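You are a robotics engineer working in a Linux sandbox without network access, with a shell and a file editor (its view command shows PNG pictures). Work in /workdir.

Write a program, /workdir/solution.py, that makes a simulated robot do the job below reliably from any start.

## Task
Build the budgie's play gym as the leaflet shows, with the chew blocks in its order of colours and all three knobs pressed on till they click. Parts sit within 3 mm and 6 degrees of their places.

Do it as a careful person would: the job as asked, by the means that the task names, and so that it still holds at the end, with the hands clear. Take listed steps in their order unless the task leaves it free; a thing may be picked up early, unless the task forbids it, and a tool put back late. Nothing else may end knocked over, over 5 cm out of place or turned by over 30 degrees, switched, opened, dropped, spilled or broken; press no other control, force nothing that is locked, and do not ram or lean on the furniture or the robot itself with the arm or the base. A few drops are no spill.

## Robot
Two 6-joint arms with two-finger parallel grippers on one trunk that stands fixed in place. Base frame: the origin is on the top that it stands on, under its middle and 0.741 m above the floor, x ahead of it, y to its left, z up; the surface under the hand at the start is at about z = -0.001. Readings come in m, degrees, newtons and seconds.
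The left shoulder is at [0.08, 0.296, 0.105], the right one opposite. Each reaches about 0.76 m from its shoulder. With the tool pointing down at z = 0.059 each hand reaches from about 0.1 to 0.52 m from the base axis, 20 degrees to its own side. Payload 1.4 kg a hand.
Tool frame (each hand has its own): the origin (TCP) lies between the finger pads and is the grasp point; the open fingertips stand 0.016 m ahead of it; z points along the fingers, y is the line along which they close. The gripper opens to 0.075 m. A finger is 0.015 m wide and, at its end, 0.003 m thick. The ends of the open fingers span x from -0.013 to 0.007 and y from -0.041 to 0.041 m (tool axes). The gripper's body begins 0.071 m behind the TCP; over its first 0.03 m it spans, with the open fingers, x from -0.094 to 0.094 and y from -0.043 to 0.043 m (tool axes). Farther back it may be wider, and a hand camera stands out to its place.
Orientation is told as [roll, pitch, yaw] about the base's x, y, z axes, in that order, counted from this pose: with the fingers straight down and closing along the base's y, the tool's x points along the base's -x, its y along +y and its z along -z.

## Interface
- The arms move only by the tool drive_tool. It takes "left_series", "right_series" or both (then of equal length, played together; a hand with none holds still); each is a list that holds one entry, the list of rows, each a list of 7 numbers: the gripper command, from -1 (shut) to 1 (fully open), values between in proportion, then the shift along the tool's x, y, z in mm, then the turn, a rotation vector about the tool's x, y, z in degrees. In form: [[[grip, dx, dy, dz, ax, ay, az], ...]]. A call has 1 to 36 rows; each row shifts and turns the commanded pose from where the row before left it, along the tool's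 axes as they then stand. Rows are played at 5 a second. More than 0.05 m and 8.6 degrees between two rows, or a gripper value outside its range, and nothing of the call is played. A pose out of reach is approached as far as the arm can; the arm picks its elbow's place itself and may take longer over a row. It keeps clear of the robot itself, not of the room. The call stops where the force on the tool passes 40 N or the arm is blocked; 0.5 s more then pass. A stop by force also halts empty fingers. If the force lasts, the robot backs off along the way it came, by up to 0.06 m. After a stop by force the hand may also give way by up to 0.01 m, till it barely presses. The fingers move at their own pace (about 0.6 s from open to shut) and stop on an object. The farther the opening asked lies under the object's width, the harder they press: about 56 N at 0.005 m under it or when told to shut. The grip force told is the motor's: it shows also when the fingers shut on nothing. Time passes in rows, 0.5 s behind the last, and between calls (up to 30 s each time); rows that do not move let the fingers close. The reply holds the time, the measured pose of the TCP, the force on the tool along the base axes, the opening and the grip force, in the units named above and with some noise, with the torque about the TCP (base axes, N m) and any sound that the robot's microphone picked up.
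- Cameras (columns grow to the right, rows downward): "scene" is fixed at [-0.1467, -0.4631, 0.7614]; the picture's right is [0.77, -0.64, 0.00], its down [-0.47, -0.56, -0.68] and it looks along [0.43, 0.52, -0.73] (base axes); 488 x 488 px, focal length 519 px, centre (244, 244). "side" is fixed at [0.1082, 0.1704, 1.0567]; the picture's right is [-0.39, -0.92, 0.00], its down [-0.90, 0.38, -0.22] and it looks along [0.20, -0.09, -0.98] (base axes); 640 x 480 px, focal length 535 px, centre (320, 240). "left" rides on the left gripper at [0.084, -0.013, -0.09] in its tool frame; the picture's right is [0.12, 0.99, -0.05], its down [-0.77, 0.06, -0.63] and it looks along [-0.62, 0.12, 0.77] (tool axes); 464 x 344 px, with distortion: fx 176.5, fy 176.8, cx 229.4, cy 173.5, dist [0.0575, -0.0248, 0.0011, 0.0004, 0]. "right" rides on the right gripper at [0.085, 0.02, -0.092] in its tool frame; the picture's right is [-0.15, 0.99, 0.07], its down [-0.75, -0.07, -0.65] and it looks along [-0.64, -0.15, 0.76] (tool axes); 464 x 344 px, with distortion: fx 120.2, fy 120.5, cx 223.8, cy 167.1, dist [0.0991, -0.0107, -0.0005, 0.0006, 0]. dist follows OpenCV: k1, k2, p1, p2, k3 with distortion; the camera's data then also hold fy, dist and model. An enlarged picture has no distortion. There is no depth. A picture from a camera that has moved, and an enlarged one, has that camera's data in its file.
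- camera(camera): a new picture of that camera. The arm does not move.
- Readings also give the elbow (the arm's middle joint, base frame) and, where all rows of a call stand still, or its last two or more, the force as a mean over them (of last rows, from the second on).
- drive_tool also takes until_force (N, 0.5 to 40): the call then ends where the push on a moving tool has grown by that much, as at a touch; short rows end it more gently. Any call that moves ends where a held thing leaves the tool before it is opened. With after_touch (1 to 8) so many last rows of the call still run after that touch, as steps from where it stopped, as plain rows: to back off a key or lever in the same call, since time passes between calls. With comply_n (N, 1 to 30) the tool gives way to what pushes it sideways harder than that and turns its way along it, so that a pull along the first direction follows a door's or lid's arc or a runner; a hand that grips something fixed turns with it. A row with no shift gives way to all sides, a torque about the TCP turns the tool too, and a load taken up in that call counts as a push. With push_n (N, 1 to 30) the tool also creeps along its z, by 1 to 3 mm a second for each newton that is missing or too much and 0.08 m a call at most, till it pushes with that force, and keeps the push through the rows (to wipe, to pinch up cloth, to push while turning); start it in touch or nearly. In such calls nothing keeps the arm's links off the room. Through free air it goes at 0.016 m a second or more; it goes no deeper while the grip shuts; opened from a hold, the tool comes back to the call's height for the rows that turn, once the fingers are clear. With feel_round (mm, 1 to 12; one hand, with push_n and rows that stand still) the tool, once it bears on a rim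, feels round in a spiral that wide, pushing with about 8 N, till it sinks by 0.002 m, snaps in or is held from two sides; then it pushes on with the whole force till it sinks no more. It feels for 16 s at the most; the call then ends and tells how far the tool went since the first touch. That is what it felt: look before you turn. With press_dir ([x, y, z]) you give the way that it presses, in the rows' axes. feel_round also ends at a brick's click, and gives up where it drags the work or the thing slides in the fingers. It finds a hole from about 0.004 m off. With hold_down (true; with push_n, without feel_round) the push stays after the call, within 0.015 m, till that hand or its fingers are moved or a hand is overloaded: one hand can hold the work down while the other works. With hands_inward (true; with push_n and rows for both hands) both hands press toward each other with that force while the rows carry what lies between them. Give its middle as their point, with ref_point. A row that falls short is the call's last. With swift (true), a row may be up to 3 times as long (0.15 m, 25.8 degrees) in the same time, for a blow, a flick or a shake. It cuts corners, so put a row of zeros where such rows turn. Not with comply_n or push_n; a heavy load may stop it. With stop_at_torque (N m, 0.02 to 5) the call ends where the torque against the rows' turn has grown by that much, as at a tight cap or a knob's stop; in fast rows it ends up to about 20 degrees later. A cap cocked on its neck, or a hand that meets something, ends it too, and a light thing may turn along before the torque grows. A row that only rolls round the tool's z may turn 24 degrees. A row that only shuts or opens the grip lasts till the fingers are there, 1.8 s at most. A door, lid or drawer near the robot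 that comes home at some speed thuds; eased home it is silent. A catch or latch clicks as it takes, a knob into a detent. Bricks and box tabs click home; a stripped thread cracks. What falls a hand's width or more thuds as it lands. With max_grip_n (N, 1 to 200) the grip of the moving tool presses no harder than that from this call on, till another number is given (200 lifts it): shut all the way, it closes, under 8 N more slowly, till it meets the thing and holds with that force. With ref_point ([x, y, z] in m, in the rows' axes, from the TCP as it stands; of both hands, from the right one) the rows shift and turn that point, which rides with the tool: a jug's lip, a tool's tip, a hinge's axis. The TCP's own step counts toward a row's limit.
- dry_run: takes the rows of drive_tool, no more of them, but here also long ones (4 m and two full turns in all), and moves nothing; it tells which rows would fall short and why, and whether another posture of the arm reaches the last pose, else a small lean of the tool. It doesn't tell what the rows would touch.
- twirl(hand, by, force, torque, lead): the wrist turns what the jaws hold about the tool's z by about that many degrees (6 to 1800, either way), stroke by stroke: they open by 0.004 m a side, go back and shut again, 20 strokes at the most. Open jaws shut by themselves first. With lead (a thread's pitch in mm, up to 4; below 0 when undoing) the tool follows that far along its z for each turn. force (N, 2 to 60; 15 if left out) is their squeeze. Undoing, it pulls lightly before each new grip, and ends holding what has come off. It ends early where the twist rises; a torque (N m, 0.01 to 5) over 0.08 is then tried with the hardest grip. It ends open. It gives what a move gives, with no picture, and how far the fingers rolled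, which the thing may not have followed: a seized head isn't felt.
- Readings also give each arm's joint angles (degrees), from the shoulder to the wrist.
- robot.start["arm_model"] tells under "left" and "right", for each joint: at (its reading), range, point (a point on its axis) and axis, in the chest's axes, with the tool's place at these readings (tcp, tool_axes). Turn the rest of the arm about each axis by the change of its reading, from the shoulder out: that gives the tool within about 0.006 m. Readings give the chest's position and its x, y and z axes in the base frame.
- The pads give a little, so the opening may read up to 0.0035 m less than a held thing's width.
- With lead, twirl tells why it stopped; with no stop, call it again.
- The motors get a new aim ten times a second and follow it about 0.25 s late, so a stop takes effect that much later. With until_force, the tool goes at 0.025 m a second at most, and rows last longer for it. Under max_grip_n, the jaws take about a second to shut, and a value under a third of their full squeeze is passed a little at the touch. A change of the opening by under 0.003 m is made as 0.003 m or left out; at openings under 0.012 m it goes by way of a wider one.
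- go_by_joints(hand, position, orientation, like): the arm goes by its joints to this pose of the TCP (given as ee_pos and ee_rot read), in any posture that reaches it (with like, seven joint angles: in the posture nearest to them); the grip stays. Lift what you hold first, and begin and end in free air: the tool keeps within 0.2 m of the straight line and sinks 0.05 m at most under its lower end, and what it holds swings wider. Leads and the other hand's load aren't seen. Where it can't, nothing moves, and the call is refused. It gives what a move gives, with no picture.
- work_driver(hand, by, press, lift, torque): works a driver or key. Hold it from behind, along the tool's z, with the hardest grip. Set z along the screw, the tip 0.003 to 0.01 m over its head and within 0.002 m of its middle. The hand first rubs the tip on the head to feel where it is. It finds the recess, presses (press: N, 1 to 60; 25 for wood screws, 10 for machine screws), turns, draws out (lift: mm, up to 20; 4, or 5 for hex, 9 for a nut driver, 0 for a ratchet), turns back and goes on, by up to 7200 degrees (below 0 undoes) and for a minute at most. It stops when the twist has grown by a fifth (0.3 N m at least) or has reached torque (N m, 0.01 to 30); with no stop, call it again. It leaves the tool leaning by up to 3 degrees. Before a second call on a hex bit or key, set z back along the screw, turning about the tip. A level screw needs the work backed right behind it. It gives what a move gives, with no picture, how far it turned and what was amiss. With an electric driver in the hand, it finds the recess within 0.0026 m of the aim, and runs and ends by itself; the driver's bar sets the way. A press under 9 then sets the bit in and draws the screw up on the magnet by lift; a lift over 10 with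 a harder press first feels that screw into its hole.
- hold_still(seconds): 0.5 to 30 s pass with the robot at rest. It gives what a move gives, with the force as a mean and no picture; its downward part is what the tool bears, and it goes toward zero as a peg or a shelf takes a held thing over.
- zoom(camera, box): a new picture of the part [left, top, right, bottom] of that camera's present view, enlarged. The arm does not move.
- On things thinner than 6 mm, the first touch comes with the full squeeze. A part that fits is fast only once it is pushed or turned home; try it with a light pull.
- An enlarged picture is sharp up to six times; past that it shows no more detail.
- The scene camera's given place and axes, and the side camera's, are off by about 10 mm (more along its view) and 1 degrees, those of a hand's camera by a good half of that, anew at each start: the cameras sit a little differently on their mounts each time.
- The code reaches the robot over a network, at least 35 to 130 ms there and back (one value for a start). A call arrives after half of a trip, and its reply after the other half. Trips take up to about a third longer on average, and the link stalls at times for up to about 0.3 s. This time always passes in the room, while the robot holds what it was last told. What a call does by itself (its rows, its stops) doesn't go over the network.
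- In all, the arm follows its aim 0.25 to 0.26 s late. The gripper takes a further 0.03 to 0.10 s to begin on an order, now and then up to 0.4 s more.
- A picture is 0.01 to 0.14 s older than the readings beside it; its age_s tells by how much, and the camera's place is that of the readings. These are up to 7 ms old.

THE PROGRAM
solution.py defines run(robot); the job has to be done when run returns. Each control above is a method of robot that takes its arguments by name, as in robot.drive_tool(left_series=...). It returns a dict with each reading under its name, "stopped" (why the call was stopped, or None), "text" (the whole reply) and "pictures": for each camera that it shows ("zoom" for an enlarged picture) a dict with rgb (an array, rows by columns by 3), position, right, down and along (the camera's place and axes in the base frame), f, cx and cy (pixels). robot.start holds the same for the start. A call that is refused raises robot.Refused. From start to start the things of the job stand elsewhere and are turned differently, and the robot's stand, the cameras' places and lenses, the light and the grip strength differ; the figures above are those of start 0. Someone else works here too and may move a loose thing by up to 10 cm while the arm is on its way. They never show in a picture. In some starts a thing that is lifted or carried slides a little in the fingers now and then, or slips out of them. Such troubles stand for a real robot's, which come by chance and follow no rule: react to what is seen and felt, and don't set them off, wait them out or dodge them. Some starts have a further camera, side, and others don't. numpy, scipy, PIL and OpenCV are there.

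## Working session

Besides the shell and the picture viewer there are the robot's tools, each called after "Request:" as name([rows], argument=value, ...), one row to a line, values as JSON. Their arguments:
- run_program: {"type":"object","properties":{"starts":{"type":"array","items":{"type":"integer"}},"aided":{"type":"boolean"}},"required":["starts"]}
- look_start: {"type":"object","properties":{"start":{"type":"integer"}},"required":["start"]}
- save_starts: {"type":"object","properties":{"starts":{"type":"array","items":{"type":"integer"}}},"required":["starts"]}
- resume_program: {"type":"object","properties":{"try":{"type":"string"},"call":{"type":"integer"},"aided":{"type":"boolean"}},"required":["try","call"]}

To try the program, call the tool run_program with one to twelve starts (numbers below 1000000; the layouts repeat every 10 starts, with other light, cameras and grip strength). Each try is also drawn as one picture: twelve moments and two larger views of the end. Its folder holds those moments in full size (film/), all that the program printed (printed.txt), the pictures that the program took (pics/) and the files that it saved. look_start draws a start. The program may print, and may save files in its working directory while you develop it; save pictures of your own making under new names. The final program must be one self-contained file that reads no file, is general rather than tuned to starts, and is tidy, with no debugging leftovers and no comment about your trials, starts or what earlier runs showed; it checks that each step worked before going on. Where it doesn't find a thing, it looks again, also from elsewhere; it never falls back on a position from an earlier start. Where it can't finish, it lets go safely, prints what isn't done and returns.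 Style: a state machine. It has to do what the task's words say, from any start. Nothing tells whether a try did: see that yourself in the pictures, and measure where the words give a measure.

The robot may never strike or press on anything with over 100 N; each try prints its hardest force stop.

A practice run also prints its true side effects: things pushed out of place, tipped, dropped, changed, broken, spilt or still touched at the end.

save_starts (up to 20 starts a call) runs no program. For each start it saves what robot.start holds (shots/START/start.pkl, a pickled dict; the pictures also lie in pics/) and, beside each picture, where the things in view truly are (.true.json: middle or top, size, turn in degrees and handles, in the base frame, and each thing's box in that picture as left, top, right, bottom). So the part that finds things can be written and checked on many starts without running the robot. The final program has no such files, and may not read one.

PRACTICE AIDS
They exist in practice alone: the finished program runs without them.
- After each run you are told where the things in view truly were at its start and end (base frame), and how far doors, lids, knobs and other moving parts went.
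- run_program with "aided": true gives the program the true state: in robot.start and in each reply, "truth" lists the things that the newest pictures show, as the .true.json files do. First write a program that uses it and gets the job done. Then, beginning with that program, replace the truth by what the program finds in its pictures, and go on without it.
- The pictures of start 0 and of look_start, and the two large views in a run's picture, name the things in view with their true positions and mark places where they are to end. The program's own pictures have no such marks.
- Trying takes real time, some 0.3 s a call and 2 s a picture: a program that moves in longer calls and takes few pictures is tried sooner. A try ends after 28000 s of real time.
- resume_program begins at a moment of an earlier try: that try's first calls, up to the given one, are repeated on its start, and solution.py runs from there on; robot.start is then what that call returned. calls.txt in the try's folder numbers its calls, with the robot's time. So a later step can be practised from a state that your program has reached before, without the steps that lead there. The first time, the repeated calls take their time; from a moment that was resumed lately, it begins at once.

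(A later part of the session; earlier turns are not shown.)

```bash
cd /workdir && wc -l src/*.py *.py *.sh && cat solution.py && cat hooks.py && cat lib.py && cat lg.sh m.sh
```

```text
   206 src/a_geom.py
   241 src/b_shapes.py
   309 src/c_vision.py
    79 src/d_rig.py
   147 src/e_arm.py
    98 src/f_parts.py
   111 src/g_space.py
   253 src/h_eyes.py
   158 src/i_plan.py
    81 src/j_gauge.py
   214 src/k_fitter.py
    37 src/z_job.py
    21 cmp.py
    29 colstat.py
    45 dev0.py
    24 dev1.py
    13 dev_resume.py
    50 devv.py
    21 diag.py
    10 ed.py
    67 hooks.py
     4 lib.py
    14 mont.py
    25 off.py
    24 plantest.py
    13 solution.py
    14 t1.py
     1 fl.sh
     3 lg.sh
     7 m.sh
  2319 total
exec(open('/workdir/lib.py').read());exec(open('/workdir/hooks.py').read())
def run(robot):
    st=pickle.load(open('/workdir/runs/016_start%s/out.pkl'%os.getcwd().split('start')[-1],'rb'))[0]
    spy=Spy(robot);spy.start['pictures']=st['lenses']
    DEV['job']=job=restore(Job(spy),st);w=job.world;P=Planner(w);F=Fitter(Gauge(job.eyes),P)
    places=leaflet_places(job.order)
    for pl in places:
      while not pl.part:
        plan=min((P.plan(p,P.berth_in(pl,p),0) for p in w.parts if pl.takes(p) and p.base is not w.board),key=lambda p:p.cost)
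        log('PLACE',pl.name,plan.arm.hand,plan.cost)
        F.pick(plan)
        if plan.stopover is not None: F.set_down(plan.arm,[plan.stopover])
        else: (F.hang if pl.name=='swing' else F.insert)(plan.arm,pl)
import os
T0=time.time();LOG=[];NF=[0]
os.makedirs('fits',exist_ok=True)
def overlay(view,bodies,others=(),fit=None):
    im=view.rgb[:,:,::-1].copy()
    for b in bodies:
        if b.T is None: continue
        l=outline(view,b,others,count=160)
        for p in l.pixels: cv2.circle(im,tuple(np.rint(p*8).astype(int)),6,(255,255,0),-1,cv2.LINE_AA,3)
    return im
_fit=Fit.__init__
def fit_init(self,pairs,links,others=(),*a,**k):
    _fit(self,pairs,links,others,*a,**k)
    who=sys._getframe(1).f_code.co_name
    if who in('take_in_rack',): return
    NF[0]+=1
    views=list(dict.fromkeys(v for v,b in pairs));bodies=list(dict.fromkeys(b for v,b in pairs))
    txt=' '.join('%s%.0f'%(b.name.split()[-1][:2],100*self.share(b)) for b in bodies)
    log('  fit',NF[0],who,txt)
    for i,v in enumerate(views):
        im=overlay(v,[b for vv,b in pairs if vv is v],others)
        cv2.putText(im,'%d %s'%(NF[0],txt),(3,14),0,.45,(0,255,255),1)
        cv2.imwrite('fits/%04d_%d.jpg'%(NF[0],i),im,[cv2.IMWRITE_JPEG_QUALITY,88])
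Fit.__init__=fit_init
LF=open('log.txt','w');CLK=[0,0]
def log(*a): print('%4d %6.1f'%(CLK[1],CLK[0]),*a,file=LF,flush=True)
class Spy:
    def __init__(s,robot,side=True):
        s._r=robot;s.start=dict(robot.start);s.Refused=robot.Refused
        if not side: s.start['pictures']={k:v for k,v in s.start['pictures'].items() if k!='side'}
        s.truth=robot.start.get('truth')
    def __getattr__(s,n):
        def f(**k):
            r=getattr(s._r,n)(**k);CLK[1]+=1;CLK[0]=r.get('clock',CLK[0])
            if r.get('truth'): DEV['truth']=r['truth']
            if r.get('sound') or 'heard' in r['text']: log('SOUND',r.get('sound'),r['text'][-100:])
            if r.get('stopped'): log('STOPPED',r['stopped'])
            return r
        return f
def state(job):
    w=job.world
    return dict(known=job.rig.known,sightings=job.rig.sightings,scale=w.scale,lenses=job.eyes.lenses,
        things=[(t.name,t.colour,t.T,None if t.base is None else w.things.index(t.base)) for t in w.things],
        arms={h:{k:v for k,v in a.__dict__.items() if k not in('robot','rig','held','reply')} for h,a in job.arms.items()},
        job={k:v for k,v in job.__dict__.items() if k in('order',)})
def restore(job,st):
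    job.rig.known=st['known'];job.rig.sightings=st['sightings'];job.world.rescale();w=job.world
    for t,(n,c,T,b,*more) in zip(w.things,st['things']):
        t.T=T;t.base=None if b is None else w.things[b]
    for t,(n,c,T,b,*more) in zip(w.things,st['things']):
        if t.base: t.seat=Link(t,more[0][0],w.things[more[0][1]],more[0][2]) if more else Link(t,leeway((1.5,1.5,.5),1),t.base)
    for h,a in job.arms.items(): a.__dict__.update(st['arms'][h])
    job.eyes.lenses=st['lenses'];job.eyes.fixed=[c for c in FIXED_CAMERAS if c in st['lenses']];job.eyes.frames={c:Frame(None) for c in st['lenses']};job.__dict__.update(st['job'])
    return job
NM={'play gym board':'board','top beam':'beam','yellow swing':'swing','ladder rung':'rung','treat cup':'cup'}
DEV={}
def TRUE(part):
    tr=DEV.get('truth');w=DEV['job'].world
    if not tr: return ''
    tb=[t for t in tr if t['name']=='play gym board']
    if not tb: return ''
    B=pose(tb[0]['centre'],Z*tb[0]['yaw']*DEG)@pose(-15*w.scale*MM*Z)
    mine=apply(inverse(w.board.T),part.middle)
    c=[(apply(inverse(B),t['centre'])-mine,t['tilt']) for t in tr if NM.get(t['name'],t['name'])==part.name or t['name']=='%s chew %s'%(part.colour,part.name)]
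    if not c: return ''
    e,tilt=min(c,key=lambda e:norm(e[0]))
    return 'T%s %s'%((w.board.T[:3,:3]@e*1e3).round(0),tilt)
import glob as _g
for _f in sorted(_g.glob('/workdir/src/*.py')): exec(compile(open(_f).read(),_f,'exec'))
import pickle,time,sys,json
np.set_printoptions(precision=2,suppress=True,linewidth=170)
#!/bin/bash
# lg.sh run [from to] : compact log
sed -n "${2:-1},${3:-\$}p" runs/$1*/log.txt | cut -c13- | sed 's/  */ /g;s/\[ /[/g;s/ \]/]/g;s/^ //;s/ group / /' | awk '/^fit/{printf "%s; ",$0;next}{print}'
#!/bin/bash
# m.sh run cols scale ids...
r=$1;c=$2;s=$3;shift 3;f=""
for i in "$@"; do f="$f $(ls runs/$r/fits/$(printf %04d $i)_*.jpg)"; done
python3 -c "
import sys;from mont import mont
mont(sys.argv[1:],'v/a.png',$c,$s,False)" $f
```

```bash
cd /workdir && cat src/k_fitter.py
```

```text
# ---------------------------------------------------------------- handling parts

HOVER, ENTRY = 0.0045, 0.007
SHOULDER_JOINT, FINE_JOINTS = 1, [1, 3, 4, 5]
WIGGLE = turns(Z, 6)[:, :3, 0]


class Fitter:
    def __init__(self, gauge, planner):
        self.gauge, self.planner, self.world = gauge, planner, gauge.world

    def vantage(self, arm, T):
        """Joint angles a little way back from a tool pose, with the hand as clear of things as it can be."""
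        ups, backs = corners((0, 0.015, 0.03), (0.03, 0.045, 0.06), [0]).T[:2]
        q = joints_for(arm.hand, np.array([shifted(T, up * Z) @ pose(-back * Z) for up, back in zip(ups, backs)]))
        gaps = self.world.gaps(arm, q, arm.opening, self.world.obstacles())[0]
        return q[np.argmax(np.minimum(gaps, 0.022) - 0.1 * ups - 0.05 * backs - (arm.room(q) < DEG))]

    def sight(self, arm, part, off):
        """Measures a part that is about to be picked up."""
        expected = part.T
        if not (self.gauge.group(arm, part.base, part.box, off).share(part) > 0.5 if part.base else self.gauge.loose(arm, part, off)):
            part.T = expected
            raise Lost(part.base or part)
        moved = offset(part.T, expected, part.shape.middle)
        log('  moved',moved/spread(1,1))
        if norm(moved[:3]) > 14 * MM or norm(moved[3:]) > 10 * DEG:
            raise Setback(f"the {part.name} has moved")

    def pick(self, plan):
        arm, part, to_tool = plan.arm, plan.part, inverse(plan.hold)
        arm.opening = plan.grip.width + PICK_SLACK
        self.world.go(arm, self.vantage(arm, part.T @ to_tool))
        self.sight(arm, part, 6)
        arm.glide(part.T @ to_tool @ pose(-STANDOFF * Z), part.T @ to_tool)
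        self.sight(arm, part, 1.5)
        for _ in range(3):
            if norm(offset(arm.T, part.T @ to_tool)[:3]) > 1.6 * MM:
                arm.glide(part.T @ to_tool)
        log('  settled',twist(inverse(part.T@to_tool)@arm.T)/spread(1,1))
        arm.grip(0)
        log('  width %.1f of %.1f'%(arm.width*1e3,plan.grip.width*1e3))
        if abs(arm.width + MM - plan.grip.width) > 3 * MM:
            arm.grip(plan.grip.width + PICK_SLACK)
            raise Setback(f"the fingers missed the {part.name}")
        arm.held, arm.hold, arm.first_hold, part.base, part.seat = part, plan.hold, plan.hold, None, None
        arm.glide(shifted(arm.T, plan.rise * Z))
        self.check_hold(arm)

    def check_hold(self, arm):
        before = arm.hold
        if not self.gauge.hold(arm):
            raise Setback(f"the {arm.held.name} is not seen in the fingers")
        log('  hold',twist(arm.hold@inverse(before))/spread(1,1))
        return norm(rotvec(arm.hold @ inverse(before))) < 4 * DEG

    def costs(self, arm, berth):
        return self.planner.rate(arm, arm.held, berth, arm.hold[None], np.array([arm.width]), RELEASE_SLACK)[0]

    def carry(self, arm, berth):
        """Takes the held part to the outer end of the berth's best way, and returns that way's number."""
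        for _ in range(3):
            costs = self.costs(arm, berth)
            if not np.isfinite(costs).any():
                break
            self.world.go(arm, joints_for(arm.hand, berth.ways[costs.argmin(), -1] @ inverse(arm.hold)))
            if self.check_hold(arm):
                return costs.argmin()
        raise Setback(f"the {arm.held.name} sits badly in the fingers")

    def look(self, arm, place, number, off=0):
        """Measures the held part against its place, and returns the way to it."""
        part = arm.held
        points = apply(shifted(goal_of(self.world, place), place.depth * self.world.scale * MM * Z), part.shape.box)
        if "post" in place.name:
            points[:, 2] = np.minimum(points[:, 2], points[:, 2].min() + 0.03)
        else:
            points = np.vstack([points, part.box])
        fit = self.gauge.group(arm, self.world.board, points, off)
        if fit.share(self.world.board) < 0.55:
            raise Lost(self.world.board)
        if fit.share(part) < 0.5:
            self.check_hold(arm)
        way = self.planner.berth_in(place, part).ways[number]
        log('  seen',offset(part.T,way[0])/spread(1,1),TRUE(part))
        return way

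    def trim(self, arm, mouth):
        """The turns of the shoulder and the wrist that bring the held part to a pose, and by how much
        it would miss if the shoulder alone turned."""
        part = arm.held
        foot = np.r_[part.middle[:2], part.box[:, 2].min()]
        levers = np.r_[1, 1, 1, 0.02, 0.02, 0.7 * norm((part.box - foot)[:, :2]).max()]
        wanted = -offset(part.T, mouth, apply(inverse(part.T), foot)) * levers
        J, change = jacobian(arm.hand, arm.q, foot) * levers[:, None], np.zeros(6)
        change[FINE_JOINTS] = np.linalg.lstsq(J[:, FINE_JOINTS], wanted, rcond=None)[0]
        return change, norm((wanted - J[:, SHOULDER_JOINT] * wanted[2] / J[2, SHOULDER_JOINT])[[0, 1, 5]])

    def dip(self, arm, q, distance):
        """The joint angles with the shoulder alone turned till the held part is so much lower."""
        return q - np.eye(6)[SHOULDER_JOINT] * distance / jacobian(arm.hand, q, arm.held.middle)[2, SHOULDER_JOINT]

    def aim(self, arm, place, number, way, bias):
        """Lines the part up just over its place. The big joints move in jerks, so the wrist makes the last corrections."""
        for attempt in range(5):
            hover = self.dip(arm, joints_for(arm.hand, shifted(way[1], bias) @ inverse(arm.hold)), -HOVER)
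            for _ in range(2):
                if np.any(np.abs(hover - arm.q)[:3] > 0.45 * DEG) or arm.held.T[2, 3] < way[1, 2, 3] + 1.5 * MM:
                    arm.glide(tool_pose(arm.hand, hover))
            for _ in range(4 if attempt else 0):
                change, miss = self.trim(arm, shifted(way[1], bias))
                if miss > 0.5 * MM:
                    arm.follow((arm.q + change * (np.arange(6) > 2))[None])
            way = self.look(arm, place, number)
            log('  miss %.2f'%(1e3*self.trim(arm, shifted(way[1], bias))[1]))
            if self.trim(arm, shifted(way[1], bias))[1] < (0.55 + 0.15 * attempt) * MM:
                break
        return way

    def enter(self, arm, way):
        """Lowers the part into the mouth of its place, rocking it lightly if it stays on the rim."""
        part = arm.held
        commands = arm.commands_for(np.linspace(arm.q, self.dip(arm, arm.q, part.T[2, 3] - way[1, 2, 3] + ENTRY), 5)[1:])[0]
        arm.play(commands)
        log('  entered',offset(part.T,way[1])/spread(1,1))
        if part.T[2, 3] > way[1, 2, 3] - 3 * MM:
            arm.lean(commands[-1], part.middle, [*(2 * WIGGLE), *(3 * WIGGLE - 2 * Z), -Z], 1)
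            log('  rocked',offset(part.T,way[1])/spread(1,1))
        return part.T[2, 3] < way[1, 2, 3] - 3 * MM

    def push_home(self, arm, place, number, way):
        """Slides the part down to its seat, and tells whether it got there."""
        part = arm.held
        seat = shifted(way[0], offset(part.T, way[0])[:3] * [0.5, 0.5, 0])
        commands = arm.commands_for(arm.paced(arm.line(seat @ inverse(arm.hold)), 0.04))[0]
        arm.play(commands)
        log('  down',offset(part.T,way[0])/spread(1,1))
        for push, rock in ((3, 0), (7, 1.5), (14, 2)):
            arm.lean(commands[-1], part.middle, [*(rock * WIGGLE[:6 * bool(rock)] - push * Z), -push * Z])
            log('  pushed',offset(part.T,way[0])/spread(1,1))
            arm.relax()
            if -self.look(arm, place, number)[0, 2, 3] + part.T[2, 3] < 2 * MM:
                return True
        return False

    def press_on(self, arm, place, number, way):
        """Presses a knob that sits on its pin harder and harder, and tells whether it clicked."""
        part, clicked = arm.held, "click" in arm.reply["text"]
        arm.relax()
        way = self.look(arm, place, number)
        if norm(offset(part.T, way[1])[:2]) > 2 * MM or part.T[2, 3] > way[1, 2, 3] - 2 * MM:
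            return False
        rest = arm.command
        for push in range(6, 40, 4):
            if not clicked:
                arm.lean(rest, part.middle, [-push * Z], 3)
                clicked = "click" in arm.reply["text"]
                log('  pushed',push,offset(part.T,way[0])/spread(1,1),arm.reply[arm.hand+'_contact_force'],TRUE(part),arm.reply['text'][-150:] if clicked else '')
        arm.relax()
        self.look(arm, place, number)
        return clicked

    def insert(self, arm, place):
        part = arm.held
        number = self.carry(arm, self.planner.berth_in(place, part))
        way = self.look(arm, place, number, 4)
        for bias in (0 * Z, 0 * Z, *(1.5 * MM * turns(Z, 4)[[0, 2, 1, 3], :3, 0])):
            way = self.aim(arm, place, number, way, bias)
            if self.enter(arm, way) and (self.press_on if "knob" in place.name else self.push_home)(arm, place, number, way):
                return self.leave(arm, place, number)
            arm.glide(shifted(arm.T, (way[1, 2, 3] + HOVER - part.T[2, 3]) * Z))
        raise Setback(f"the {part.name} would not go in")

    def hang(self, arm, place):
        """Brings the swing's hooks round the beam and lets it down."""
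        number = self.carry(arm, self.planner.berth_in(place, arm.held))
        way = self.look(arm, place, number, 4)
        for stages in ([6], [5, 4], [3], [2], [1, 0]):
            arm.glide(*way[stages] @ inverse(arm.hold), speed=0.05)
            way = self.look(arm, place, number)
            log('  stage',stages,offset(arm.held.T,way[stages[-1]],0.086*Z)/spread(1,1))
        self.leave(arm, place, number)

    def let_go(self, arm):
        arm.held = None
        arm.grip(arm.width + RELEASE_SLACK + MM)
        arm.glide(arm.T @ pose(-STANDOFF * Z), tool_pose(arm.hand, self.vantage(arm, arm.T)))

    def leave(self, arm, place, number):
        """Lets go of a part in its place and checks that it stays there."""
        part, board = arm.held, self.world.board
        goal = goal_of(self.world, place) @ part.kind.symmetries[number % len(part.kind.symmetries)]
        host = place.hosts[0][0].part if len(place.hosts) == 1 else board
        self.let_go(arm)
        part.T, part.base, place.part = goal, board, part
        part.seat = Link(part, PLAY.get(part.name, SNUG), host)
        self.gauge.group(arm, board, part.box)
        log('  sits',offset(part.T,host.T@part.seat.mean)/spread(1,1),TRUE(part))

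    def set_down(self, arm, spots):
        """Lays the held part on the table at the first of the spots that suits the way it is held."""
        part = arm.held
        berth = next((berth for T in spots if self.costs(arm, berth := self.planner.berth_at(part, T)).min() < 8), None)
        if berth is None:
            raise Setback(f"there is no room to lay down the {part.name}")
        T = berth.ways[self.carry(arm, berth), 0]
        commands = arm.commands_for(arm.paced(arm.line(T @ inverse(arm.hold)), 0.04))[0]
        arm.play(commands)
        arm.lean(commands[-1], part.middle, [-1.5 * Z])
        arm.relax()
        part.T = T
        self.let_go(arm)
```

```bash
cd /workdir && cat src/a_geom.py src/e_arm.py src/f_parts.py
```

```text
import itertools
from dataclasses import dataclass, field
from enum import Enum, auto

import cv2
import numpy as np
from scipy.optimize import least_squares
from scipy.sparse.csgraph import dijkstra
from scipy.spatial import ConvexHull
from scipy.spatial.transform import Rotation

MM = 1e-3
DEG = np.pi / 180
X, Y, Z = np.eye(3)
HANDS = ("left", "right")


# ---------------------------------------------------------------- poses

def norm(v):
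    return np.linalg.norm(v, axis=-1)


def unit(v):
    v = np.asarray(v, float)
    return v / np.maximum(norm(v), 1e-12)[..., None]


def pose(shift=(0, 0, 0), turn=(0, 0, 0)):
    """4 x 4 pose from a position and a rotation vector."""
    T = np.eye(4)
    T[:3, :3] = cv2.Rodrigues(np.array(turn, float))[0]
    T[:3, 3] = shift
    return T


def nudges(twists):
    """Poses from an array of (shift, rotation vector) rows."""
    T = np.tile(np.eye(4), (len(twists), 1, 1))
    T[:, :3, :3] = Rotation.from_rotvec(twists[:, 3:]).as_matrix()
    T[:, :3, 3] = twists[:, :3]
    return T


def spin(axis, angle):
    return pose(turn=np.asarray(axis) * angle)


def turns(axis, count):
    """Evenly spaced turns about an axis."""
    return nudges(np.outer(np.arange(count) * 2 * np.pi / count, np.r_[0, 0, 0, axis]))


def products(firsts, seconds):
    return (np.asarray(firsts)[:, None] @ seconds).reshape(-1, 4, 4)


def inverse(T):
    return np.linalg.inv(T)


def apply(T, points):
    """Points moved by one pose, or by each of a stack of poses."""
    shift = T[:3, 3] if T.ndim == 2 else T[..., None, :3, 3]
    return np.asarray(points) @ T[..., :3, :3].swapaxes(-1, -2) + shift


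def rotvec(T):
    return Rotation.from_matrix(T[..., :3, :3]).as_rotvec()


def twist(T):
    return np.concatenate([T[..., :3, 3], rotvec(T)], -1)


def between(start, end, shares):
    """Poses on the straight way from one pose to another."""
    return start @ nudges(np.outer(shares, twist(inverse(start) @ end)))


def frame_from(origin, y, z):
    T = pose(origin)
    T[:3, :3] = np.c_[np.cross(y, z), y, z]
    return T


def adjoint(T):
    """Carries a small motion, told in the frame T, over to the frame that T is told in."""
    A = np.zeros((6, 6))
    A[:3, :3] = A[3:, 3:] = T[:3, :3]
    A[:3, 3:] = np.cross(T[:3, 3], T[:3, :3].T).T
    return A


def spread(shift_mm, turn_deg):
    """Six standard deviations of a pose; each argument is one number or three."""
    return np.r_[np.ones(3) * shift_mm * MM, np.ones(3) * turn_deg * DEG]


def leeway(shift_mm, turn_deg, about=np.eye(4)):
    """How a frame may be off: a spread along the axes of `about`, as a matrix in the frame's own axes."""
    return adjoint(about) * spread(shift_mm, turn_deg)


def shifted(T, shift):
    return pose(shift) @ T


def offset(T, goal, point=np.zeros(3)):
    """How a pose is off its goal, along the base axes: the shift of one of its points, and the turn."""
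    return np.r_[apply(T, point) - apply(goal, point), rotvec(T @ inverse(goal))]


def wrap(angle):
    return (angle + np.pi) % (2 * np.pi) - np.pi


# ---------------------------------------------------------------- arm kinematics

ARM_BASE = {"left": np.array([0.06, 0.3, 0.105]), "right": np.array([0.06, -0.3, 0.105])}
SHOULDER, UPPER_ARM, FOREARM, FOREARM_BEND, WRIST = 0.02, 0.264, 0.25224, -0.24017, 0.074
TCP_FROM_WRIST = np.array([0.044, 0.0, 0.1663])
JOINT_LOW = np.array([-140, -88, 20, -88, -88, -118]) * DEG
JOINT_HIGH = np.array([140, 118, 175, 88, 88, 118]) * DEG
STIFFNESS = np.array([80, 80, 80, 10, 10, 10])
LINK_MASSES = (1.2, 0.9, 0.45, 0.4, 0.65)


def axis_turns(axis, angles):
    """Rotation matrices about a coordinate axis, one for each angle."""
    i, j = (axis + 1) % 3, (axis + 2) % 3
    R = np.zeros(np.shape(angles) + (3, 3))
    R[..., axis, axis] = 1
    R[..., i, i] = R[..., j, j] = np.cos(angles)
    R[..., j, i] = np.sin(angles)
    R[..., i, j] = -np.sin(angles)
    return R


def arm_chain(hand, q):
    """Tool pose, joint points and joint axes for joint angles of shape (..., 6)."""
    q = np.asarray(q, float)
    heading = axis_turns(2, q[..., 0])
    outward, across, up = heading[..., 0], heading[..., 1], heading[..., 2]
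    lean = np.cumsum(q[..., 1:4], axis=-1)
    points = [ARM_BASE[hand] + 0 * up, ARM_BASE[hand] + SHOULDER * outward]
    for k, (length, bend) in enumerate(((UPPER_ARM, 0), (FOREARM, FOREARM_BEND), (WRIST, 0))):
        angle = lean[..., k, None] + bend
        points.append(points[-1] + length * (np.sin(angle) * outward + np.cos(angle) * up))
    pitched = heading @ axis_turns(1, lean[..., 2])
    T = np.zeros(q.shape[:-1] + (4, 4))
    T[..., :3, :3] = pitched @ axis_turns(0, q[..., 4]) @ axis_turns(2, q[..., 5])
    T[..., :3, 3] = points[-1] + T[..., :3, :3] @ TCP_FROM_WRIST
    T[..., 3, 3] = 1
    axes = [up, across, across, across, pitched[..., 0], T[..., :3, 2]]
    return T, np.stack(points + points[-1:], -2), np.stack(axes, -2)


def tool_pose(hand, q):
    return arm_chain(hand, q)[0]


def joints_for(hand, T):
    """Elbow-up joint angles for tool poses of shape (..., 4, 4), whether in range or not."""
    R = T[..., :3, :3]
    wrist = T[..., :3, 3] - R @ TCP_FROM_WRIST - ARM_BASE[hand]
    heading = np.arctan2(wrist[..., 1], wrist[..., 0])
    M = axis_turns(2, -heading) @ R
    pitch = np.arctan2(-M[..., 0, 2], -M[..., 2, 2]) + np.pi
    out = np.hypot(wrist[..., 0], wrist[..., 1]) - SHOULDER - WRIST * np.sin(pitch)
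    up = wrist[..., 2] - WRIST * np.cos(pitch)
    cosine = (out ** 2 + up ** 2 - UPPER_ARM ** 2 - FOREARM ** 2) / (2 * UPPER_ARM * FOREARM)
    bend = np.arccos(np.clip(cosine, -1, 1))
    shoulder = np.arctan2(out, up) - np.arctan2(FOREARM * np.sin(bend), UPPER_ARM + FOREARM * np.cos(bend))
    elbow = bend - FOREARM_BEND
    return np.stack([heading, shoulder, elbow, wrap(pitch - shoulder - elbow),
                     -np.arcsin(np.clip(M[..., 1, 2], -1, 1)), np.arctan2(M[..., 1, 0], M[..., 1, 1])], -1)


def joint_room(q):
    """How far the tightest joint is from the end of its range; negative if beyond."""
    return np.minimum(q - JOINT_LOW, JOINT_HIGH - q).min(-1)


def joint_torques(points, axes, where, force):
    """The torque that a force at a point on the hand puts on each joint."""
    return (axes * np.cross(where[..., None, :] - points, force)).sum(-1)


def leaning_on(hand, q, point, force):
    """The change of the commanded joints that makes a resting hand press with a force at a point."""
    _, points, axes = arm_chain(hand, q)
    return joint_torques(points, axes, point, force) / STIFFNESS


def jacobian(hand, q, point):
    """How a point on the hand shifts and turns (rows) as each joint turns (columns)."""
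    _, points, axes = arm_chain(hand, q)
    return np.c_[np.cross(axes, point - points), axes].T


def weight_torques(hand, q):
    T, points, axes = arm_chain(hand, q)
    middles = [points[..., k:k + 2, :].mean(-2) for k in range(1, 5)] + [(T @ [-0.03, 0, -0.08, 1])[..., :3]]
    return sum(joint_torques(points, axes, middle, -9.81 * mass * Z) * (np.arange(6) <= link + 1)
               for link, (middle, mass) in enumerate(zip(middles, LINK_MASSES)))


# ---------------------------------------------------------------- moving an arm

WIDE_OPEN = 0.075
ROW_TIME = 0.2


class Setback(Exception):
    """Something did not go as planned; the state machine takes stock and tries again."""


class Lost(Setback):
    def __init__(self, thing):
        super().__init__(f"the {thing.name} is not where it was")
        self.thing = thing


class Arm:
    """One arm. Its poses and joint angles are true ones, unless they are called readings or commands."""

    def __init__(self, robot, hand, rig):
        self.robot, self.hand, self.rig = robot, hand, rig
        self.note(robot.start)
        self.command, self.opening = self.reading, WIDE_OPEN
        self.told_mount = inverse(tool_pose(hand, self.reading)) @ camera_pose(robot.start["pictures"][hand])
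        self.mount = self.told_mount
        self.drag, self.sag = np.array([0.3, 0.25, 0.25, 0.65, 0.6, 0.7]) * DEG, np.zeros(6)
        self.held, self.hold, self.first_hold = None, None, None

    def note(self, reply):
        T = pose(reply[f"{self.hand}_ee_pos"])
        T[:3, :3] = Rotation.from_euler("xyz", reply[f"{self.hand}_ee_rot"], degrees=True).as_matrix() * [-1, 1, -1]
        self.reading, self.width, self.reply = joints_for(self.hand, T), reply[f"{self.hand}_width"], reply

    @property
    def T(self):
        return self.rig.true_pose(self.hand, self.reading)

    @property
    def q(self):
        return joints_for(self.hand, self.T)

    def room(self, q):
        """How far the readings of the tightest joint are from the end of its range."""
        return joint_room(self.rig.readings(self.hand, q, 1))

    def gripper(self, T):
        """The fingers, then the rest of the gripper, with the tool at T."""
        return [Body("gripper", shapes[side], T @ pose(side * self.width / 2 * Y), margin=0.7 * MM)
                for shapes in (FINGERS, SLIDES) for side in (1, -1)] + [Body("gripper", PALM, T, margin=3 * MM)]

    def bodies(self):
        T, points, axes = arm_chain(self.hand, self.q)
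        limbs = [Body("arm", limb, frame_from(points[k], axes[1], unit(points[k + 1] - points[k])), margin=8 * MM)
                 for k, limb in enumerate(LIMBS, 1)]
        motor = Body("arm", WRIST_MOTOR, frame_from(points[4], axes[1], -axes[4]), margin=4 * MM)
        return self.gripper(T) + limbs + [motor, Body("camera", CAMERA, T @ self.mount)]

    def balls(self, q, width, laden=False):
        """Centres and radii of balls that fill the hand, its load and the forearm, and their distances from the upper arm."""
        T, points, axes = arm_chain(self.hand, q)
        own = np.vstack([HAND_BALLS, [*apply(self.mount, -0.011 * Z), 0.022, 0]])
        if laden and self.held:
            own = np.vstack([own, np.pad(apply(self.hold, self.held.shape.skin), ((0, 0), (0, 2)))])
        centres = apply(T, own[:, :3]) + T[:, None, :3, 1] * (np.reshape(width, (-1, 1)) * own[:, 4])[..., None]
        shoulder, upper = points[:, 1:2], points[:, 2:3] - points[:, 1:2]
        along = np.clip(((centres - shoulder) * upper).sum(-1, keepdims=True) / UPPER_ARM ** 2, 0, 1)
        apart = norm(centres - shoulder - along * upper) - 0.05
        forearm = points[:, 2:3] + np.linspace(0, 1, 6)[:, None] * (points[:, 3:4] - points[:, 2:3])
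        wrist = points[:, 4:5] - np.array([[0], [0.04], [0.068]]) * axes[:, 4:5]
        return (np.concatenate([centres, forearm, wrist], 1), np.r_[own[:, 3], np.full(6, 0.05), 0.045, 0.04, 0.04],
                np.pad(apart, ((0, 0), (0, 9)), constant_values=1))

    def steps(self, path):
        """The tool's shift and turn from each set of joint angles to the next."""
        poses = tool_pose(self.hand, path)
        return twist(inverse(poses[:-1]) @ poses[1:])

    def play(self, commands, **options):
        """Sends a row for each set of commanded joint angles, or several where one would be too long."""
        stops = np.vstack([self.command, commands])
        cuts = 1 + (norm(self.steps(stops).reshape(-1, 2, 3)) / [0.047, 8.1 * DEG]).max(1).astype(int)
        commands = np.vstack([np.linspace(a, b, cut + 1)[1:] for a, b, cut in zip(stops, stops[1:], cuts)])
        rows = np.insert(self.steps(np.vstack([self.command, commands])) / spread(1, 1), 0, 2 * self.opening / WIDE_OPEN - 1, 1)
        for first in range(0, len(rows), 36):
            self.note(self.robot.drive_tool(**{f"{self.hand}_series": [rows[first:first + 36].tolist()]}, **options))
            self.command = commands[:first + 36][-1]
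            if self.held:
                self.held.T = self.T @ self.hold
            if self.reply["stopped"] or "out of reach" in self.reply["text"]:
                self.command = self.reading
                raise Setback(self.reply["stopped"] or "a pose was out of reach")

    def slack(self, readings, ways):
        """How far the commands must lead the readings to overcome the joints' friction."""
        return self.sag + ways * (self.drag + 0.13 * DEG * np.abs(weight_torques(self.hand, readings)))

    def commands_for(self, path):
        """Commands that take the joints along a path, and the way in which each joint moves last (0 if it stays)."""
        readings = self.rig.readings(self.hand, path)
        turning, way, ways = self.reading, np.zeros(6), []
        for reading in readings:
            way = np.where(np.abs(reading - turning) > 0.1 * DEG, np.sign(reading - turning), way)
            turning = np.where((reading - turning) * way > 0, reading, turning)
            ways.append(way)
        ways = np.array(ways)
        return np.where(ways != 0, readings + self.slack(readings, ways), self.command), way

    def follow(self, path, **options):
        """Moves through free air along a path of joint angles, and learns the joints' friction from where they stop."""
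        before = self.reading
        commands, way = self.commands_for(path)
        self.play(np.vstack([commands, commands[-1]]), **options)
        miss = (self.command - self.reading - self.slack(self.reading, way)) * (np.abs(self.reading - before) > 1.5 * DEG)
        miss = np.clip(miss, -0.6 * DEG, 0.6 * DEG)
        self.sag, self.drag = self.sag + 0.15 * miss, np.maximum(self.drag + 0.15 * way * miss, 0)

    def paced(self, path, speed):
        """Picks rows from a fine path so that the tool speeds up and slows down gently."""
        steps = self.steps(path)
        marks = np.r_[0, np.cumsum(np.maximum(norm(steps[:, :3]), 0.38 * norm(steps[:, 3:])) + 1e-9)]
        count = int(np.ceil(marks[-1] / (speed * ROW_TIME) + 1.7))
        strides = np.minimum(np.minimum(np.arange(1, count + 1) / 2, (np.arange(count, 0, -1) - 0.5) / 2.5), 1)
        return np.stack([np.interp(np.cumsum(strides) / strides.sum() * marks[-1], marks, joint) for joint in path.T], 1)

    def line(self, *poses):
        """A fine path of joint angles from here through the poses."""
        legs = [between(a, b, np.linspace(0, 1, 12)) for a, b in zip((self.T, *poses), poses)]
        return joints_for(self.hand, np.concatenate(legs))

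    def glide(self, *poses, speed=0.06):
        self.follow(self.paced(self.line(*poses), speed))

    def lean(self, rest, point, forces, rows=2):
        """Presses with one force after another at a point of the tool, which rests at the commanded joints `rest`."""
        stops = [self.command, *(rest + leaning_on(self.hand, self.q, point, force) for force in forces)]
        self.play(np.vstack([np.linspace(a, b, rows + 1)[1:] for a, b in zip(stops, stops[1:])]))

    def relax(self):
        """Stops pressing on whatever the tool touches."""
        for _ in range(1 + (np.abs(self.command - self.reading).max() > 4 * DEG)):
            self.play(np.linspace(self.command, self.reading + self.sag, 4)[1:])

    def grip(self, opening):
        self.opening = float(np.clip(opening, 0, WIDE_OPEN))
        self.play(self.command[None])


# ---------------------------------------------------------------- the things on the table, and how they can be gripped

UPRIGHT = np.eye(4)
LEANS = (-33, -22, -11, 0, 10, 20, 30, 38, 45)
STEEP_LEANS = (-60, -45, 53, 62, 75)


@dataclass
class Grip:
    T: np.ndarray  # the tool's pose on the part
    width: float
    cost: float


def pinches(scale, point, across, down, width, depth, leans=LEANS, cants=(0,), cost=0.0):
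    """Grips that close along `across` on a point, with the fingertips `depth` farther down than it.
    They lean about the closing line; on a round rod they may also cant about the rod."""
    grips = []
    for lean, cant in itertools.product(np.multiply(leans, DEG), np.multiply(cants, DEG)):
        spare = depth * scale - 6 * abs(np.sin(lean)) - width / 2 * abs(np.sin(cant))
        overlap = np.clip(spare / max(np.cos(lean), 0.5), 3, 15)
        T = frame_from(np.multiply(point, scale * MM), across, down) @ spin(X, cant) @ spin(Y, -lean)
        awkward = cost + 0.8 * (lean - 10 * DEG) ** 2 + 8 * cant ** 2
        grips.append(Grip(T @ pose((-MM, 0, (overlap - 16) * MM)), width * scale * MM, awkward))
    return grips


class Kind:
    """What things of one kind share. Of the ways that it may rest on a level top, the first is the usual one;
    `patch` is the size in square millimetres that its colour shows in a picture, around the point `anchor`,
    and `mark` is the piece of it that is looked for first."""

    def __init__(self, scale, pieces, patch, symmetries=(UPRIGHT,), rests=(UPRIGHT,), grips=(), anchor=None, mark=None):
        self.shape, self.mark, self.patch = Shape(pieces, scale), Shape(mark or pieces, scale), patch * MM ** 2
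        self.symmetries, self.grips = np.array(symmetries), [grip for group in grips for grip in group]
        self.anchor = self.shape.middle if anchor is None else np.multiply(anchor, scale * MM)
        self.rests = [shifted(T, -np.r_[apply(T, self.anchor)[:2], apply(T, self.shape.points)[:, 2].min()]) for T in rests]


def kit(s):
    """The kinds of things by name, at the scale s."""
    lying, over, all_round, ways = spin(X, np.pi / 2), spin(X, np.pi), turns(Z, 24), (1, -1)
    every_lean, high_leans = LEANS + STEEP_LEANS, (-60, -30, -15, 0, 10, 20, 30, 40, 50, 60, 75, 90)

    def knob(radius, height):
        grips = [pinches(s, (0, 0, 0.5 * height), Y, -Z, 2 * radius, 0.5 * height - 3, every_lean),
                 pinches(s, (0, 0, 0.4 * height), Y, Z, 2 * radius, 7, (-45, -30, 40, 50, 60), cost=1)]
        return Kind(s, knob_pieces(radius, height), 3.6 * radius ** 2, all_round, (UPRIGHT, lying, over), grips)

    return {
        "board": Kind(s, board_pieces(), 36000, anchor=(0, 0, 24)),
        "rack": Kind(s, rack_pieces(), 15000, anchor=(0, -2, 18), mark=rack_pieces()[:1]),
        "leaflet": Kind(s, leaflet_pieces(), 5500, anchor=apply(PAGE, (120.7, 45, 0)), mark=plan_pieces()),
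        "ball": Kind(1, ball_pieces(), 3200, all_round, anchor=(0, 0, 35)),
        "ladder side": Kind(s, side_pieces(), 4500, rests=(lying, inverse(lying), UPRIGHT), anchor=(10, 0, 32), grips=[
            *(pinches(s, (33, 0, 66), way * Y, -Z, 9.8, 10, every_lean) for way in ways),
            *(pinches(s, (35.9, 0, 76), way * X, -Z, 35.8, 12, every_lean, cost=0.3) for way in ways)]),
        "rung": Kind(s, rung_pieces(), 900, products(all_round, turns(Y, 2)), (lying,), [
            pinches(s, (0, 0, -z), X, -Y, 14, 5.5, cost=z / 40) for z in (2, 7, 12)]),
        "chew post": Kind(s, post_pieces(116.5, 34), 1300, all_round, (lying,), [
            *(pinches(s, (0, 0, z), Y, -Z, 10, 14, high_leans, cost=z / 100) for z in (65, 85, 103)),
            pinches(s, (0, 0, 70), Y, -Z, 10, 8, (-75, -60, 60, 75), cost=1.5)]),
        "swing post": Kind(s, post_pieces(192, 170), 3000, all_round, (lying,), [
            *(pinches(s, (0, 0, z), Y, -Z, 18, 14, high_leans, cost=z / 100) for z in (100, 120, 140, 158)),
            pinches(s, (0, 0, 110), Y, -Z, 18, 8, (-75, -60, 60, 75, 90), cost=2)]),
        "cup": Kind(s, cup_pieces(), 1100, all_round, (UPRIGHT, lying, over), [
            pinches(s, (0, 0, 27), Y, -Z, 44, 11, every_lean), pinches(s, (0, 0, 10), Y, Z, 44, 11, every_lean, cost=1)]),
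        "block": Kind(s, pierced_pieces(0, 30, 18), 1000, products(turns(Z, 4), turns(X, 2)), (UPRIGHT, lying), [
            pinches(s, (0, 0, 3), Y, -Z, 30, 9, every_lean)]),
        "purple knob": knob(10, 20.5),
        "red knob": knob(12, 24),
        "beam": Kind(s, beam_pieces(), 2300, products(turns(Z, 2), turns(X, 2)), (UPRIGHT, lying), [
            pinches(s, (x, 0, 0), Y, -Z, 12, 5, cants=(-18, -9, 0, 9, 18), cost=abs(x) / 60) for x in (0, 30)]),
        "swing": Kind(s, swing_pieces(), 1100, rests=(spin(X, -86.5 * DEG), spin(X, 87.4 * DEG)), anchor=(0, 0, 0), grips=[
            pinches(s, (x, 0, 0), way * Z, face * Y, 14, 5.5, (-20, 0, 15, 30), (-22, 0, 22), abs(x) / 60)
            for way in ways for face in ways for x in (-20, 0, 20)])}


class Thing(Body):
    """A thing of the job. Its pose is None while it is not found; `base` is the board or rack that carries it,
    and `seat` tells how it sits there."""

    def __init__(self, name, colour):
        super().__init__(name, None, colour=colour)
        self.kind, self.base, self.seat = None, None, None


# How loosely a part sits where it belongs.
PLAY = {"ladder side": leeway(0.4, (1.5, 0.2, 0.3)), "rung": leeway((0.6, 0.6, 2), 0.7), "block": leeway(0.5, (0.5, 0.5, 6)),
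        "beam": leeway((1.5, 1.5, 0.5), (2, 0.3, 1)), "swing": leeway((2, 4, 1), (3, 0.5, 0.7))}
SNUG = leeway((0.3, 0.3, 0.5), 0.6)
BLOCK_COLOURS = ("blue", "orange", "green", "pink")
THINGS = ([("board", "wood"), ("rack", "rack"), ("leaflet", None), ("ball", "lime")]
          + [("ladder side", "green")] * 2 + [("rung", "wood")] * 3 + [("swing post", "wood")] * 2 + [("red knob", "red")] * 2
          + [("block", colour) for colour in BLOCK_COLOURS]
          + [("chew post", "wood"), ("beam", "wood"), ("cup", "white"), ("purple knob", "purple"), ("swing", "yellow")])
```

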